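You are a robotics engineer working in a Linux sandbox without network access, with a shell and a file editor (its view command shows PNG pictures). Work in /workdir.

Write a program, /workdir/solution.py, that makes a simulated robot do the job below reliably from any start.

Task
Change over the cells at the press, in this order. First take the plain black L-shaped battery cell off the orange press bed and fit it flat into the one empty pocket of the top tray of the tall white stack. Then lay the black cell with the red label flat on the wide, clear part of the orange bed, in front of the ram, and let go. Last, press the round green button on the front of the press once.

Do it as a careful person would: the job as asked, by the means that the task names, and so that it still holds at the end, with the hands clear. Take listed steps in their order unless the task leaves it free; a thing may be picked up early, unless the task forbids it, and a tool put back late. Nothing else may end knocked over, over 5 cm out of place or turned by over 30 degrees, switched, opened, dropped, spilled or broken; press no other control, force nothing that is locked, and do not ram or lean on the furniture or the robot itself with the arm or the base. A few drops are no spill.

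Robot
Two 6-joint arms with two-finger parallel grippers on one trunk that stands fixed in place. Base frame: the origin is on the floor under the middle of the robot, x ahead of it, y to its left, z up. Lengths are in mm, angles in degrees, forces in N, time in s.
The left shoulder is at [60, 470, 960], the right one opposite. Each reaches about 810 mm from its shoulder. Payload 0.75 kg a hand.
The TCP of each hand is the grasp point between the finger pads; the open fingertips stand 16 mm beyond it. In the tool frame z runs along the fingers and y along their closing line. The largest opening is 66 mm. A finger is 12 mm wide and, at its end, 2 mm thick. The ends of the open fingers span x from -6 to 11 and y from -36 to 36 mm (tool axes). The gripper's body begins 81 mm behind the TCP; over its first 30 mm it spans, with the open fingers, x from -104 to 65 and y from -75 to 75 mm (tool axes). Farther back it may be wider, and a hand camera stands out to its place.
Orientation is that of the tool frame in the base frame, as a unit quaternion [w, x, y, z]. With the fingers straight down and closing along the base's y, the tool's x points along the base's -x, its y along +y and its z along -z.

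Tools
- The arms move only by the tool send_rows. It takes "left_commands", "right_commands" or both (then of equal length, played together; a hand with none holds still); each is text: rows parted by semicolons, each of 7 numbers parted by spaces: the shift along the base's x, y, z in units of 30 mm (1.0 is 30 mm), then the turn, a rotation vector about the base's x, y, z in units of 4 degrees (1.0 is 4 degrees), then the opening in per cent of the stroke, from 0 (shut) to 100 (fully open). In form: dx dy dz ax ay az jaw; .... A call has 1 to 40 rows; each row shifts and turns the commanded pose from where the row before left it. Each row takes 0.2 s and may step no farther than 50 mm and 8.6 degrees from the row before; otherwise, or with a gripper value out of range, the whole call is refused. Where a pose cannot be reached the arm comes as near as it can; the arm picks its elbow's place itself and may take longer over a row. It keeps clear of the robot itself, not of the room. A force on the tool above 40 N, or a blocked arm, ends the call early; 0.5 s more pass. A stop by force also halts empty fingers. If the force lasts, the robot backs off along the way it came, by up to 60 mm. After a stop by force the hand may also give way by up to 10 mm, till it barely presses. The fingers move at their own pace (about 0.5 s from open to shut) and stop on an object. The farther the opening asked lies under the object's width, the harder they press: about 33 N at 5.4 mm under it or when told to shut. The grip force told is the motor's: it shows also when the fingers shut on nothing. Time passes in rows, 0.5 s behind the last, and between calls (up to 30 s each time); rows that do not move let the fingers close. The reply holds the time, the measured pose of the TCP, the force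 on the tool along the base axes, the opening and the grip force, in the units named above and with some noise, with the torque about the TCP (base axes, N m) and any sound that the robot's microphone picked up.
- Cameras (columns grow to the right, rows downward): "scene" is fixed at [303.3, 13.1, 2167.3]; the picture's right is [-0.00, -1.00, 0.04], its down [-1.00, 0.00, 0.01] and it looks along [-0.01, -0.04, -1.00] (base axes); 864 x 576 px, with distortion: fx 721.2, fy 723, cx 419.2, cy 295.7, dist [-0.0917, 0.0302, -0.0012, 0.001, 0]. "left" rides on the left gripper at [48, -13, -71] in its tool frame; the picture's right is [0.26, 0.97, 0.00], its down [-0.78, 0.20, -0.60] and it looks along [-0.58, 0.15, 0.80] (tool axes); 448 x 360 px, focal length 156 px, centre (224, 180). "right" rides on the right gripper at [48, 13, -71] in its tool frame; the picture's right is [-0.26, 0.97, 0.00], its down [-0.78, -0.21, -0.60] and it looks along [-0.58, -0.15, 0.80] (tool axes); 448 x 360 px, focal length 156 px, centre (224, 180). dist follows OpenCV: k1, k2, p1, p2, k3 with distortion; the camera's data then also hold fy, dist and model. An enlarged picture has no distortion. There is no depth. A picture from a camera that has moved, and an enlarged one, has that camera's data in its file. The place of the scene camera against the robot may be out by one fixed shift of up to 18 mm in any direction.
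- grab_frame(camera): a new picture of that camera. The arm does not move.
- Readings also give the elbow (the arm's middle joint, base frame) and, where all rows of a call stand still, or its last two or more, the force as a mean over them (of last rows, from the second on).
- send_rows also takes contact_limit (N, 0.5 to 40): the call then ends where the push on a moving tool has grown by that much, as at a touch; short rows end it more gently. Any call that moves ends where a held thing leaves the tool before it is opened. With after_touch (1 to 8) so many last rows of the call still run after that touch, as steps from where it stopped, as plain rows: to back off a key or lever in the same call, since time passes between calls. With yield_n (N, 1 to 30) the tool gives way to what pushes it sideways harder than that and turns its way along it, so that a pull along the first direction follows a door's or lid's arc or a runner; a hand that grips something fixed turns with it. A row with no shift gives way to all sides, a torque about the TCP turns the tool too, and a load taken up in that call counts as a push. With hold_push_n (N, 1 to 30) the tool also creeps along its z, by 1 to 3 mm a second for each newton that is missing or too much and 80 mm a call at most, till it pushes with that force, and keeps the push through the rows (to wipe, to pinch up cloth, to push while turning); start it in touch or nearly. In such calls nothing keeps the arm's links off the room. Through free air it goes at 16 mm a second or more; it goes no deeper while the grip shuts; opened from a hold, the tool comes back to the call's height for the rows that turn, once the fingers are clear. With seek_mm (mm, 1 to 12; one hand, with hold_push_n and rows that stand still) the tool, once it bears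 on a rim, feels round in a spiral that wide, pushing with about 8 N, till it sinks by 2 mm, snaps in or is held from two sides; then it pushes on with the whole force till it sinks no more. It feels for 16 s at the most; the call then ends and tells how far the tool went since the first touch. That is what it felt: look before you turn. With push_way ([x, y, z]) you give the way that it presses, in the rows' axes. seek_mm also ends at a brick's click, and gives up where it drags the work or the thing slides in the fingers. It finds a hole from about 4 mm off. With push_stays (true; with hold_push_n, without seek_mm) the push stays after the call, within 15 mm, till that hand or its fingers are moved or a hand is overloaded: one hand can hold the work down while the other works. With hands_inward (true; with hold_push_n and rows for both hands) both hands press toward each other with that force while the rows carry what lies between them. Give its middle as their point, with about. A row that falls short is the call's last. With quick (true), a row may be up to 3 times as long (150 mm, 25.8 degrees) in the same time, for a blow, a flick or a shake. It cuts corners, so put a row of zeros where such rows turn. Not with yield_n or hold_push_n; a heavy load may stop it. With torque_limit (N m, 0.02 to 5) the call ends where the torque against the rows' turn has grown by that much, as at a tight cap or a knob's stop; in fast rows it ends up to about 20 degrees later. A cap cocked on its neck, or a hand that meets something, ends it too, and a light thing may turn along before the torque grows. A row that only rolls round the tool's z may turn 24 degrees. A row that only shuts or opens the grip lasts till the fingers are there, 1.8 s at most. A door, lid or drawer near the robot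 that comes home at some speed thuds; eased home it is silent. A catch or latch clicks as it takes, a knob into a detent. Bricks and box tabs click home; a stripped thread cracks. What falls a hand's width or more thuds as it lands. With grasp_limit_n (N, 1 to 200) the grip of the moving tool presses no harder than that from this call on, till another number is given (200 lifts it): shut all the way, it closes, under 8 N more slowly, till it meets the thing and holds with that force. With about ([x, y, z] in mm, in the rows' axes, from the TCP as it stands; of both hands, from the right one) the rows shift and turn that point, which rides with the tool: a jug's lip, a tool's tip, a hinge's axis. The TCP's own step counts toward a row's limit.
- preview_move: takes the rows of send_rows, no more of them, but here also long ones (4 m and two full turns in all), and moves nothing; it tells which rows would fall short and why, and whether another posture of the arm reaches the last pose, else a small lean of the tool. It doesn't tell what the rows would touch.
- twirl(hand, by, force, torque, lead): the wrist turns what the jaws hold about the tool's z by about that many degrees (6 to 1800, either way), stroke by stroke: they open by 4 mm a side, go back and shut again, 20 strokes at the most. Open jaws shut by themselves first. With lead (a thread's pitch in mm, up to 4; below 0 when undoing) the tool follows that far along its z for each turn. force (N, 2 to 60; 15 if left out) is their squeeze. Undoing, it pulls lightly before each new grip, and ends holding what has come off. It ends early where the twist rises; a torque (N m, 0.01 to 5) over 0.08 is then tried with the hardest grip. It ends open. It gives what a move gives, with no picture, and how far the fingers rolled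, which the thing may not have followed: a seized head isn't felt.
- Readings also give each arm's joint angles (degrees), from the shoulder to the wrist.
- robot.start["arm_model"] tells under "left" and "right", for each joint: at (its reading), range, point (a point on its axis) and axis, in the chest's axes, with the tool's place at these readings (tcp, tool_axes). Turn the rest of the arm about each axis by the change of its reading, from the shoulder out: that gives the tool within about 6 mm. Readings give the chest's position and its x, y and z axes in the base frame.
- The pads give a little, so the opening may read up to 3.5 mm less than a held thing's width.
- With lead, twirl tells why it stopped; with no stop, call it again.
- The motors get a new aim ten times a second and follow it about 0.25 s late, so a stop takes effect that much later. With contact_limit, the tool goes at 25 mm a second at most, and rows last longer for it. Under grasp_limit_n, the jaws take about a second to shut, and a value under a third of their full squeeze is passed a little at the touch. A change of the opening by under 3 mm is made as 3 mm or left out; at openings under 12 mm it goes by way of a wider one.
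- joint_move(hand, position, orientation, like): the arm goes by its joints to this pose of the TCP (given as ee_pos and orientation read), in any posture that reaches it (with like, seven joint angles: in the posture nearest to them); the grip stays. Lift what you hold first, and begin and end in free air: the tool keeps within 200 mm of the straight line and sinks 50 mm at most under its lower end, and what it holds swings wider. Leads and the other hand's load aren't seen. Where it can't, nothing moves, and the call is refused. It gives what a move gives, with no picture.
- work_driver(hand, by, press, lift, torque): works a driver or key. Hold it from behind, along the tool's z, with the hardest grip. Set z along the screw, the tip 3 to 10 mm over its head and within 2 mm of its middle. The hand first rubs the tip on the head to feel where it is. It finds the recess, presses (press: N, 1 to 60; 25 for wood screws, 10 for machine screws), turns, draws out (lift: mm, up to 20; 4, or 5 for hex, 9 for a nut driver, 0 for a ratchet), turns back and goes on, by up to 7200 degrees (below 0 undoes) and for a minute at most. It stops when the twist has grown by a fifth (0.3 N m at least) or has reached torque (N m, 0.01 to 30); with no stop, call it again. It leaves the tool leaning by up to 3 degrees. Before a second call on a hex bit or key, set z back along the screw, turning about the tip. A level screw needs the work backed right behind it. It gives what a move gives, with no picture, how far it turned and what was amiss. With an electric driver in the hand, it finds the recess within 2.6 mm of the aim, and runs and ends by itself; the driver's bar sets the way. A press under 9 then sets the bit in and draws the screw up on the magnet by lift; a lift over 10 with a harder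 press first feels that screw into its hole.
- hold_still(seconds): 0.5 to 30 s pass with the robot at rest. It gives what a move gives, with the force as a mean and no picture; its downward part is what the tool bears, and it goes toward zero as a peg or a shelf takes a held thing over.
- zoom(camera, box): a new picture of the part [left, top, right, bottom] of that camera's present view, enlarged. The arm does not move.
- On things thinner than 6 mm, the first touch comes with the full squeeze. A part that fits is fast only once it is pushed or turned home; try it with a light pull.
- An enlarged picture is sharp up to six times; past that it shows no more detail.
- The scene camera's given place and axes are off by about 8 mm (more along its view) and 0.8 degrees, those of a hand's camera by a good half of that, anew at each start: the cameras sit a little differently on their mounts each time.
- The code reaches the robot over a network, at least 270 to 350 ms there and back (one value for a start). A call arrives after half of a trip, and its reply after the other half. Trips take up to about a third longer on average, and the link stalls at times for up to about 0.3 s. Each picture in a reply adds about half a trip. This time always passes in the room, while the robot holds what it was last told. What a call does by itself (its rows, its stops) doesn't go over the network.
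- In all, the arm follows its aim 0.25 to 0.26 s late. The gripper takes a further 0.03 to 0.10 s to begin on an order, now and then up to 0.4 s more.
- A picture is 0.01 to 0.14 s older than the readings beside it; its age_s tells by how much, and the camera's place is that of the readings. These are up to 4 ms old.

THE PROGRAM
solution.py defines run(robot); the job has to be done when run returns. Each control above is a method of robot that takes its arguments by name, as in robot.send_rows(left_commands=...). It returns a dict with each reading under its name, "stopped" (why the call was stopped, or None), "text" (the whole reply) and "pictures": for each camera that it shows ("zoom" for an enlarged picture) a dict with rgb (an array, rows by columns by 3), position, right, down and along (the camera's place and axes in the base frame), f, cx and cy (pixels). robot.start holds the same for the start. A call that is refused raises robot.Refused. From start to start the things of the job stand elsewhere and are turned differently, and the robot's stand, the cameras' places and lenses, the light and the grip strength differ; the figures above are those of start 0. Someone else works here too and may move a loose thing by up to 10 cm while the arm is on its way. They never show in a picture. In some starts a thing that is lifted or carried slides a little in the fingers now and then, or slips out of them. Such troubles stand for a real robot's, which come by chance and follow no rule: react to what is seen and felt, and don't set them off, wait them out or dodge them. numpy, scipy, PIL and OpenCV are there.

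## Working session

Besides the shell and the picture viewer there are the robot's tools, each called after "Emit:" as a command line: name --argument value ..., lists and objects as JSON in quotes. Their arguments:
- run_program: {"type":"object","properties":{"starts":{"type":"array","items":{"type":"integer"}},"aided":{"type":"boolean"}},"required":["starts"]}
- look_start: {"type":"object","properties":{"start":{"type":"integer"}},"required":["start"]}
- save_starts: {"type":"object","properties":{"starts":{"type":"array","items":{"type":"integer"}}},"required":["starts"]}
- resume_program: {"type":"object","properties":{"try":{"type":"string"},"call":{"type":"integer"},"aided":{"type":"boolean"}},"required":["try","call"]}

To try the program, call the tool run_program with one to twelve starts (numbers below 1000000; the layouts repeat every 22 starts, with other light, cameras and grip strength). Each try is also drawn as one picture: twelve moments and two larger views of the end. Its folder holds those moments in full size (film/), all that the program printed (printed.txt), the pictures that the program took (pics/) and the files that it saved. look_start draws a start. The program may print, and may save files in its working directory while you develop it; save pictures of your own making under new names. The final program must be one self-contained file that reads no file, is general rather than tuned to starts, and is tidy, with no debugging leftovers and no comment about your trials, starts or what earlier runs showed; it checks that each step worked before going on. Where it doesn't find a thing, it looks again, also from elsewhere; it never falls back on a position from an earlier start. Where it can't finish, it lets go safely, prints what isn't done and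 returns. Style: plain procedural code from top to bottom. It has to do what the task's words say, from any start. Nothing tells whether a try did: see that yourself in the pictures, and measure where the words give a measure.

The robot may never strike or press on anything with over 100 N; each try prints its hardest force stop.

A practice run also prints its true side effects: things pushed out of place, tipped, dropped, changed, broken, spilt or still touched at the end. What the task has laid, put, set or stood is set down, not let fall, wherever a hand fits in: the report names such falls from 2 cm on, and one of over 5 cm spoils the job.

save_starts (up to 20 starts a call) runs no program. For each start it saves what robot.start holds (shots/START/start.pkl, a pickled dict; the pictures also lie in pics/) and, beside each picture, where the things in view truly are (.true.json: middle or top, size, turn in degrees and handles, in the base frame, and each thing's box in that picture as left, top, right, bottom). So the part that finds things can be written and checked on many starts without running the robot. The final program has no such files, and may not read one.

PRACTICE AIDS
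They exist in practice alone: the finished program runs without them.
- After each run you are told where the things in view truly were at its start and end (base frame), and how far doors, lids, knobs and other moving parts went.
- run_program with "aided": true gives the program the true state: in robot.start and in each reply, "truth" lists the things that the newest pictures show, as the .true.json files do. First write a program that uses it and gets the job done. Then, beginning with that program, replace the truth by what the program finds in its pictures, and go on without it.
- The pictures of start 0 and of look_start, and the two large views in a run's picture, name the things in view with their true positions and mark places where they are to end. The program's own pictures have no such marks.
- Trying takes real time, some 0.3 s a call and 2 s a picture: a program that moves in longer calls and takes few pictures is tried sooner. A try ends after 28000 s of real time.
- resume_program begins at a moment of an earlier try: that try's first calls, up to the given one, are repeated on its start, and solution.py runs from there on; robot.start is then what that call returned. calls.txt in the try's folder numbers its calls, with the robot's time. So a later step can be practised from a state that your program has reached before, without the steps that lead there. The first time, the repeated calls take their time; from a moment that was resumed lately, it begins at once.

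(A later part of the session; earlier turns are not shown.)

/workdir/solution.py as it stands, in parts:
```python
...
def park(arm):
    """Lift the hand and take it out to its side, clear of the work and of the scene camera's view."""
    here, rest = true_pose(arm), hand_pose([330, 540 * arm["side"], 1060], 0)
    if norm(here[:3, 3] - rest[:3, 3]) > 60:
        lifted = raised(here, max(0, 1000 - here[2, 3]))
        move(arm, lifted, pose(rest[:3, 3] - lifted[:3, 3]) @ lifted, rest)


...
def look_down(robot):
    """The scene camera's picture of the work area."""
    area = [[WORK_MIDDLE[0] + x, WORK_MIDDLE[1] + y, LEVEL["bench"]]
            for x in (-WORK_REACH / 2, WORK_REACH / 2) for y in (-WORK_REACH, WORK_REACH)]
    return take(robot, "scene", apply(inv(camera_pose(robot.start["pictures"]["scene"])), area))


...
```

View /workdir/runs/085_start142/film.png

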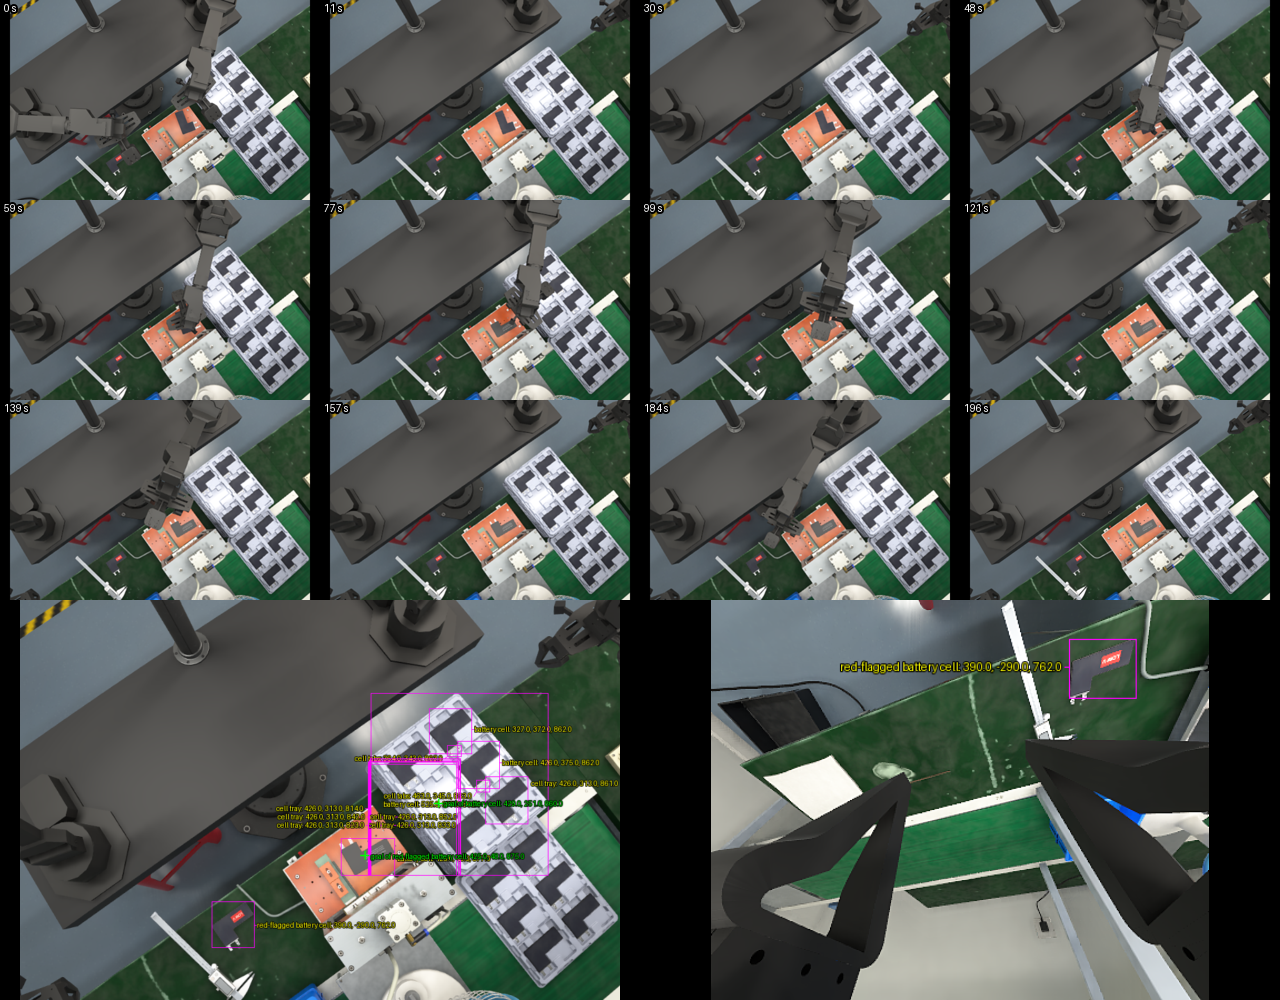

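```bash
cd /workdir; ls runs/085_start142/pics | grep png; cat dev/t61.py; python3 dev/t61.py runs/085_start142 v/b.png 10 28
```

```text
000_left.png
000_right.png
000_scene.png
005_zoom.png
006_zoom.png
009_zoom.png
012_zoom.png
015_zoom.png
018_zoom.png
021_zoom.png
023_zoom.png
025_zoom.png
028_zoom.png
042_zoom.png
043_zoom.png
046_zoom.png
049_zoom.png
051_zoom.png
054_zoom.png
056_zoom.png
060_zoom.png
061_zoom.png
064_zoom.png
066_zoom.png
069_zoom.png
071_zoom.png
074_zoom.png
078_zoom.png
079_zoom.png
082_zoom.png
084_zoom.png
087_zoom.png
089_zoom.png
091_zoom.png
from util import *
import sys
d=sys.argv[1]
fs=sorted(glob.glob(d+'/pics/*_zoom.png'))
a,b=int(sys.argv[3]),int(sys.argv[4])
fs=fs[a:b]
grid([cv2.resize(cv2.imread(p)[...,::-1].copy(),(448,360)) for p in fs],8,190,sys.argv[2],[p.split('/')[-1][:3] for p in fs])
```

View /workdir/v/a.png

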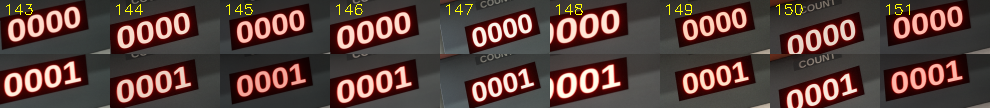

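View /workdir/v/b.png

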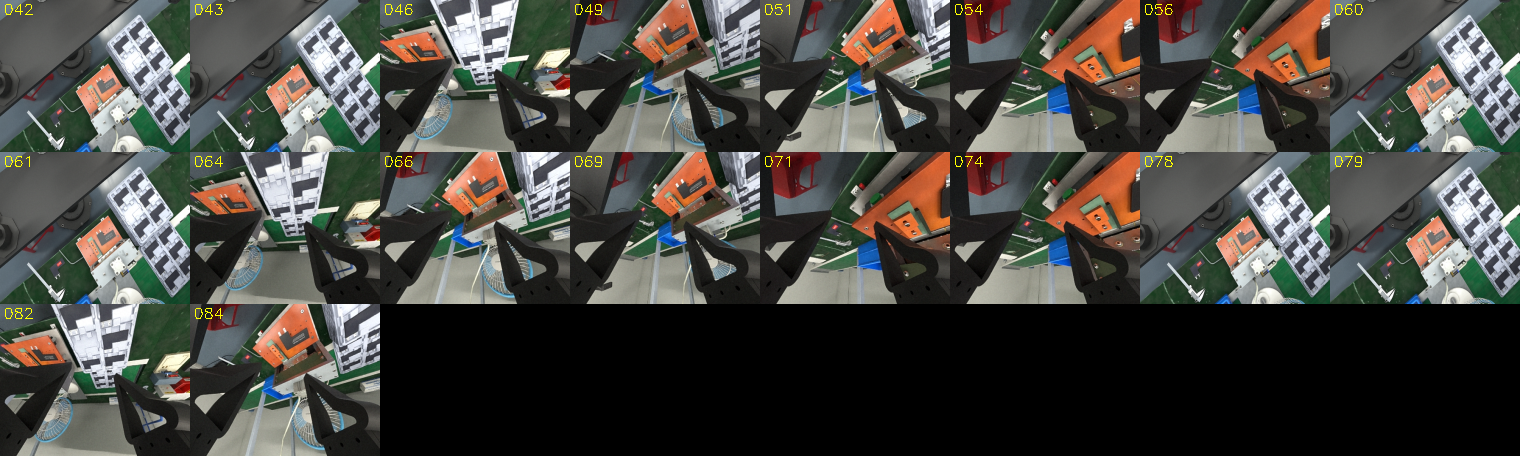

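View /workdir/runs/085_start142/pics/042_zoom.png

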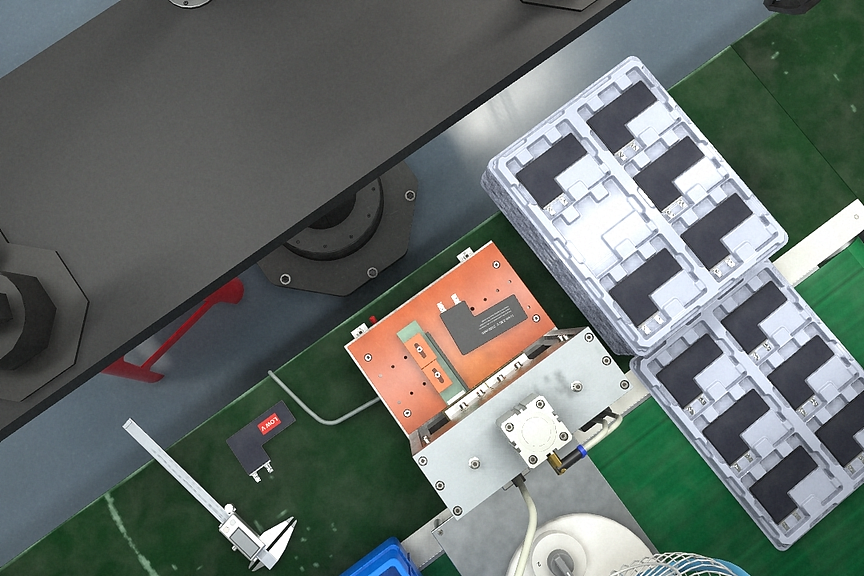

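```bash
cd /workdir; grep -l grasp_limit -r dev src* 2>/dev/null | head -20; ls dev | tr '\n' ' '; echo; ls src; cat dev/build.py; ls runs/084_start137 runs/083_start137; cat runs/084_start137/printed.txt | head -60
```

```text
R.npy base.py build.py calib.pkl cand.py core.py final_032.py final_037.py final_046.py final_054.py final_064.py final_071.py final_081.py grid.py hy.py mk7.sh mont.py mountL.npy off.py pocket.pkl replay.py sh.npy shots.py strip.py strip2.py strip3.py strip4.py strip5.py sub.py sum.py summ.py t1.py t10.py t11.py t12.py t13.py t14.py t15.py t16.py t17.py t18.py t19.py t2.py t20.py t21.py t22.py t23.py t24.py t25.py t26.py t27.py t28.py t29.py t3.py t30.py t31.py t32.py t33.py t34.py t35.py t4.py t40.py t41.py t42.py t43.py t44.py t45.py t46.py t47.py t48.py t49.py t5.py t50.py t6.py t60.py t61.py t7.py t8.py t9.py trayfits.pkl util.py vis0.py wrap.py x1.py x10.py x11.py x12.py x13.py x14.py x15.py x16.py x17.py x18.py x19.py x2.py x3.py x4.py x5.py x6.py x7.py x8.py x9.py 
10_head.py
20_arm.py
30_vis.py
40_find.py
50_do.py
60_button.py
70_run.py
import glob,sys
src=''.join(open(f).read() for f in sorted(glob.glob('/workdir/src/*.py')))
src=src.rstrip('\n')+'\n'
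open('/workdir/dev/core.py','w').write(src)
extra=''.join('\n\n'+open(f).read() for f in sys.argv[1:])
open('/workdir/solution.py','w').write(src+extra)
runs/083_start137:
calls.txt
film
film.png
pics
printed.txt
solution.py

runs/084_start137:
calls.txt
film
film.png
pics
printed.txt
solution.py
clock: 67.5
left_ee_pos: [410.6, 238.9, 938.2]
left_orientation: [0.199, 0.642, 0.72, -0.172]
left_contact_force: [-1.2, 0.7, -0.6]
left_moment: [-0.07, -0.19, 0.12]
left_grip_width: 0.0
left_gripper_force: 24.7
left_joint angles: [21.2, 7.1, 0.0, 110.7, 34.4, 51.8, -81.5]
left_elbow: [150.0, 435.0, 1250.0]
left joints allow a turn about the tool's z of: [90.0, -250.0]
heard: thud, thud
stopped in row 9 (left hand): the held thing left the tool; the commanded pose is now the measured one
[{'name': 'battery cell', 'centre': [309.0, 374.0, 2.0], 'size': [98.0, 61.0, 4.0], 'yaw': 53.0, 'tilt': 0, 'foot_top_z': [0.0, 4.0]}]
```

```bash
cd /workdir; for d in runs/*; do if [ -f $d/printed.txt ] && grep -q "Not done" $d/printed.txt; then echo "$d: $(grep 'Not done' $d/printed.txt | cut -c1-110) | $(awk '{printf "%s", substr($4,1,1)}' $d/calls.txt | cut -c1-90)"; fi; done | tail -50
```

```text
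runs/031_start45: -250 True 44 88; -60 True 115 157; -20 True 184 227; -200 False 254 282; Not done: the red-label cell does not | sszzszszszsszszszszszsssszszszszszssszssszszszszszszszszsssssssszszszszszszsssszszszssszss
runs/032_start39: Not done: all three steps, as the plain cell could not be brought into its pocket. | sszzszszszszszszszszsssssssszzszszszszszsszzszszszszszszzszszszs
runs/032_start43: Not done: all three steps, as the plain cell could not be brought into its pocket. | sszzszszszszszszszszszssssssssszzszszszszss
runs/033_start39: Not done: the red-label cell and the button, as the cell could not be laid on the bed. | sszzszszszszszszszszsssszszszszssszssszszsszszszszszszssssssssszzszszszs
runs/034_start47: Not done: the green button, as it was not found or the press did not answer to it. | sszzszszssszszsszszsszsszsssszsszssszssszsssszsszssszsszsssszsszssszsszsssszsszssszsszssss
runs/036_start11: Not done: the green button, as it was not found or the press did not answer to it. | sszzszszssszszszszsszszszsssssssssssssssssssssssssssssssssssssssssssssssssssssssssssssssss
runs/036_start21: Not done: the green button, as it was not found or the press did not answer to it. | sszzszszssszszsszszszsssssssssssssssssssssssssssssssssssssssssssssssssssssssssssssssssssss
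runs/036_start45: Not done: the green button, as it was not found or the press did not answer to it. | sszzszszssszszsszszszsssssssssssssssssssssssssssssssssssssssssssssssssssssssssssssssssssss
runs/036_start47: Not done: the green button, as it was not found or the press did not answer to it. | sszzszszsszszsszszszssssssssssssssssssssssssssssssssssssssssssssssssssssssssssssssssssssss
runs/037_start54: Not done: the red-label cell and the button, as the cell could not be laid on the bed. | sszzszszszszszszszszszszszszszssszszszszszsssssssszszszszszsssszszszszszszssszsszszszsszsz
runs/037_start55: Not done: all three steps, as the plain cell could not be brought into its pocket. | sszzszszszszszszszszsssssssszzszszszszzszszszszzszszs
runs/044_start11: Not done: the green button, as it was not found or the press did not answer to it. | sszzszszssszszszsszszssssssssssssssssssssssssssssssssssssssssszsssssssssssssssssssssssssss
runs/044_start21: Not done: the green button, as it was not found or the press did not answer to it. | sszzszszssszszsszszszssssssssssssssssssssssssssssssssssssssssszsssssssssssssssssssssssssss
runs/044_start47: Not done: the green button, as it was not found or the press did not answer to it. | sszzszszssszszszszsszszszssssssssssssssssssssssssssssssssssssssssszsssssssssssssssssssssss
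runs/044_start53: Not done: the green button, as it was not found or the press did not answer to it. | sszzszszsszszsszszszssssssssssssssssssssssssssssssssssssssssszssssssssssssssssssssssssssss
runs/044_start56: Not done: the green button, as it was not found or the press did not answer to it. | sszzszszsszszsszszszszszszssssssssssssssssssssssssssssssssssssssssszssssssssssssssssssssss
runs/044_start57: Not done: the green button, as it was not found or the press did not answer to it. | sszzszszsszszszsszszszssssssssssssssssssssssssssssssssssssssssszssssssssssssssssssssssssss
runs/044_start60: Not done: the green button, as it was not found or the press did not answer to it. | sszzszszssszszsszszssssssssssssssssssssssssssssssssssssssssszsssssssssssssssssssssssssssss
runs/044_start62: Not done: the green button, as it was not found or the press did not answer to it. | sszzszszssszszsszszszssssssssssssssssssssssssssssssssssssssssszsssssssssssssssssssssssssss
runs/044_start64: Not done: the green button, as it was not found or the press did not answer to it. | sszzszszsszszsszszssssssssssssssssssssssssssssssssssssssssszssssssssssssssssssssssssssssss
runs/044_start66: Not done: the green button, as it was not found or the press did not answer to it. | sszzszszsszszsszszszssssssssssssssssssssssssssssssssssssssssszssssssssssssssssssssssssssss
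runs/044_start69: Not done: the green button, as it was not found or the press did not answer to it. | sszzszszsszszsszszszssssssssssssssssssssssssssssssssssssssssszssssssssssssssssssssssssssss
runs/044_start72: Not done: the green button, as it was not found or the press did not answer to it. | sszzszszsszszsszszssssssssssssssssssssssssssssssssssssssssszssssssssssssssssssssssssssssss
runs/045_start21: Not done: the green button, as it was not found or the press did not answer to it. | sszzszszssszszsszszszsssssssssssssssssssssssssssssssssssssssssssssssssssssssssssssssssssss
runs/045_start47: Not done: the green button, as it was not found or the press did not answer to it. | sszzszszssszszsszszszsssssssssssssssssssssssssssssssssssssssssssssssssssssssssssssssssssss
runs/045_start53: Not done: the green button, as it was not found or the press did not answer to it. | sszzszszsszszsszszszssssssssssssssssssssssssssssssssssssssssssssssssssssssssssssssssssssss
runs/045_start72: Not done: the green button, as it was not found or the press did not answer to it. | sszzszszsszszsszszszssssssssssssssssssssssssssssssssssssssssssssssssssssssssssssssssssssss
runs/046_start82: Not done: all three steps, as the plain cell could not be brought into its pocket. | sszzszszszszszszszssssszszszszssssszszszszszszsssssszszszssssszszsszszszszssssszszszszssss
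runs/054_start90: Not done: all three steps, as the plain cell could not be brought into its pocket. | sszzszszszszszszszszszszszszszssszszszszszszszszszszssszszszszszszszszszszssszszszszszszsz
runs/054_start92: Not done: all three steps, as the plain cell could not be brought into its pocket. | sszzszszszszszszszszsssssssszzszszszszszsszsss
runs/058_start11: Not done: the green button, as it was not found or the press did not answer to it. | sszzszszssszszszszsszszszsssssssssssssssssssssssssssssssssssssssssssssssssssssssssssssssss
runs/058_start21: Not done: the green button, as it was not found or the press did not answer to it. | sszzszszsszszsszszszssssssssssssssssssssssssssssssssssssssssssssssssssssssssssssssssssssss
runs/058_start47: Not done: the green button, as it was not found or the press did not answer to it. | sszzszszsszszszsszszszssssssssssssssssssssssssssssssssssssssssssssssssssssssssssssssssssss
runs/058_start93: Not done: the green button, as it was not found or the press did not answer to it. | sszzszszsszszsszszssssssssssssssssssssssssssssssssssssssssssssssssssssssssssssssssssssssss
runs/059_start11: Not done: the green button, as it was not found or the press did not answer to it. | sszzszszssszszszsszszszsssssssssssssssssssssssssssssssssssssssssssssssssssssssssssssssssss
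runs/059_start21: Not done: the green button, as it was not found or the press did not answer to it. | sszzszszsszszsszszssssssssssssssssssssssssssssssssssssssssssssssssssssssssssssssssssssssss
runs/059_start47: Not done: the green button, as it was not found or the press did not answer to it. | sszzszszsszszsszszszssssssssssssssssssssssssssssssssssssssssssssssssssssssssssssssssssssss
runs/060_start11: Not done: the green button, as it was not found or the press did not answer to it. | sszzszszssszszszsszszszszszsssssssssssssssssssssssssssssssssssssssssssssssssssssssssssssss
runs/060_start21: Not done: the green button, as it was not found or the press did not answer to it. | sszzszszsszszszszsszszssssssssssssssssssssssssssssssssssssssssssssssssssssssssssssssssssss
runs/060_start47: Not done: the green button, as it was not found or the press did not answer to it. | sszzszszsszszsszszszszssssssssssssssssssssssssssssssssssssssssssssssssssssssssssssssssssss
runs/063_start68: Not done: all three steps, as the plain cell could not be brought into its pocket. | sszzszszszszszszszszsssszszszssszzszssssszzszszszzzszssssszzszszszszsssszszszszssszzszssss
runs/063_start90: Not done: all three steps, as the plain cell could not be brought into its pocket. | sszzszszszszszszszszsssszszszssszzszssssszzszszszssssszzszszszszsssszszszssszzszssssszzsss
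runs/064_start96: Not done: all three steps, as the plain cell could not be brought into its pocket. | sszzszszszszszszszszsssssssszzszszszszszss
runs/071_start118: Not done: all three steps, as the plain cell could not be brought into its pocket. | sszzszszszszszszszszsssssssszzszszszszss
runs/073_start118: Not done: all three steps, as the plain cell could not be brought into its pocket. | sszzszszszszszszszszsssssszszszszszsssszszszszsssz
runs/073_start74: Not done: all three steps, as the plain cell could not be brought into its pocket. | sszzszszszszszszszszsssszszszszssszs
runs/073_start96: Not done: all three steps, as the plain cell could not be brought into its pocket. | sszzszszszszszszszszsssszszszszszszssszs
runs/082_start137: Not done: all three steps, as the plain cell could not be brought into its pocket. | sszzszszszszszszszszszsssssssszzsszss
runs/082_start141: Not done: all three steps, as the plain cell could not be brought into its pocket. | sszzszszszszszszszszsssssssszzszszs
runs/085_start142: Not done: all three steps, as the plain cell could not be brought into its pocket. | sszzszszszszszszszszssssssssszzszszszszszsszzszszszszszsszzszszszszszss
```

```bash
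cd /workdir; cat dev/x19.py | head -60; echo ------; cat dev/x18.py | head -60; grep -n "grip_width\|gripper_force" runs/083_start137/printed.txt | head
```

```text
_SHOTS = []
def _shot(arm, f, tag):
    low, high = COUNTER
    x, y = np.meshgrid(np.arange(low[0], high[0], 0.5), np.arange(low[1], high[1] + 10, 0.5), indexing="ij")
    points = apply(f, np.dstack([x, y, 0 * x + low[2]]))
    picture = look_at(arm, points.reshape(-1, 3))
    _SHOTS.append((tag, sample(picture["rgb"], pixels(picture, apply(inv(picture["eye"]), points)))[::-1, ::-1].copy()))
def transfer(*a): return True
_old_press_button, _old_push_button = press_button, push_button
_STAT = [0, 0, 0]
def push_button(arm, face, depth):
    ok = _old_push_button(arm, face, depth)
    n = arm['sounds'].count('click'); _STAT[0] += 1; _STAT[1] += n == 0; _STAT[2] += n > 1
    if _STAT[0] % 5 == 0: _shot(arm, face, '%d -%d d%d' % tuple(_STAT))
    return ok
def press_button(arm, bed):
    rng = np.random.default_rng(3)
    for k in range(20):
        travel(arm, hand_pose(apply(bed['pose'], CLEAR_SPOT + [0, 0, 40]), rng.uniform(-20, 90), rng.uniform(-10, 20)))
        fix(arm, look(arm), bed)
        if not _old_press_button(arm, bed): print('failed', k)
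    _pk.dump(_SHOTS, open('shots.pkl', 'wb'))
    return True
------
_SHOTS = []
def _shot(arm, f, tag):
    low, high = COUNTER
    x, y = np.meshgrid(np.arange(low[0], high[0], 0.5), np.arange(low[1], high[1] + 10, 0.5), indexing="ij")
    points = apply(f, np.dstack([x, y, 0 * x + low[2]]))
    picture = look_at(arm, points.reshape(-1, 3))
    _SHOTS.append((tag, sample(picture["rgb"], pixels(picture, apply(inv(picture["eye"]), points)))[::-1, ::-1].copy()))
_VARIANTS = [('K', 1.2, 6, 0, 48), ('L', 0.8, 5.5, 0, 48), ('M', 1.6, 6, 0, 48), ('P', 1.2, 6, 8, 48), ('Q', 1.2, 6, 0, 6)]
def transfer(*a): return True
def push_button(arm, face, depth):
    rng = np.random.default_rng(int(face[1, 3] * 1000) % 1000)
    set_opening(arm, 0)
    for v, pace, depth, wait, out in _VARIANTS:
        silent = double = stops = 0
        for k in range(20 if v == 'Q' else 50):
            f = face @ pose([*rng.uniform(-3, 3, 2), rng.uniform(-1.5, 1.5)])
            goals = [before_button(f, 38), before_button(f, STANDOFF)]
            if k % 2: goals.insert(1, before_button(f @ pose([*rng.uniform(-3, 3, 2), 0]), STANDOFF + rng.uniform(-3, 3)))
            if k % 3 == 0: goals.insert(0, raised(before_button(f, 38), 30))
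            move(arm, *goals)
            move(arm, before_button(f, 6), pace=3)
            arm['sounds'] = ''
            u = np.r_[f[:3, 2], 0, 0, 0]
            poke = u * (difference(true_pose(arm), before_button(f, -depth)) @ u)
            rows = int(round(norm(poke) / pace))
            stops += send(arm, [poke / rows] * rows + [np.zeros(6)] * wait + [out * u] * (1 if out > 10 else 5) + [np.zeros(6)], 49.5)
            arm['lead'] = np.zeros(6)
            _say('TAP', v, poke[:3], arm['sounds'], difference(before_button(f, 0), true_pose(arm))[:3])
            silent += 'click' not in arm['sounds']; double += arm['sounds'].count('click') > 1
        move(arm, before_button(face, STANDOFF))
        _shot(arm, face, '%s -%d d%d s%d' % (v, silent, double, stops))
    _pk.dump(_SHOTS, open('shots.pkl', 'wb'))
    return True
7:left_grip_width: 35.0
8:left_gripper_force: 32.9
```

```bash
cd /workdir; cat > dev/x20.py <<'EOF'
import os as _os
class _End(Exception): pass
class _Robot:
    def __init__(self, robot): self._r = robot; self.start = robot.start; self.Refused = robot.Refused; self.lost = None; self.w = {}
    def zoom(self, **k): return self._r.zoom(**k)
    def send_rows(self, **k):
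        hand = 'left' if 'left_commands' in k else 'right'
        if _SQUEEZE < 200: k['grasp_limit_n'] = _SQUEEZE
        r = self._r.send_rows(**k)
        rows = k[hand + '_commands'].split(';')
        if float(rows[-1].split()[-1]) < 1:
            extra = [l for l in r['text'].split('\n') if 'heard' in l or 'stopped' in l]
            print('  ', hand, 'rows', len(rows), 't %.1f' % r['clock'], 'pos', r[hand + '_ee_pos'], 'w', r[hand + '_grip_width'], 'F', r[hand + '_gripper_force'], ' | '.join(e[:60] for e in extra))
        return r
_old_put, _old_pick = put, pick
def _report(arm, tag):
    park(arm)
    r = arm['robot'].zoom(camera='scene', box=[0, 0, 864, 576])
    home = [(330, 249), (528, 253), (327, 372), (426, 375), (525, 377)]
    cells = [t for t in r['truth'] if 'battery cell' in t['name'] and t['centre'][0] < 600 and min(np.hypot(t['centre'][0] - x, t['centre'][1] - y) for x, y in home) > 8]
    print(tag, [(t['name'][:3], t['centre'], t['yaw'], t.get('tilt')) for t in cells])
    look_down(arm['robot'])
def pick(arm, cell, grip, opening, ground):
    t = len(_LOG); held = _old_pick(arm, cell, grip, opening, ground)
    if held is None and _LOG[t:]:
        _report(arm, 'LOST-LIFT from %s' % cell[:3, 3].round()); raise _End
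    return held
_LOG = []
_old_set = set_opening
def set_opening(arm, opening):
    if opening == 0: _LOG.append(1)
    _old_set(arm, opening)
def put(arm, held, target, ground):
    if not _old_put(arm, held, target, ground):
        _report(arm, 'LOST-CARRY'); raise _End
    return True
def press_button(arm, bed): _report(arm, 'NOLOSS'); raise _End
_old_run = run
def run(robot):
    try: _old_run(_Robot(robot))
    except _End: pass
EOF
echo "_SQUEEZE = 200" > dev/sq.py; python3 dev/build.py dev/sq.py dev/x20.py; tail -3 solution.py
```

```text
def run(robot):
    try: _old_run(_Robot(robot))
    except _End: pass
```

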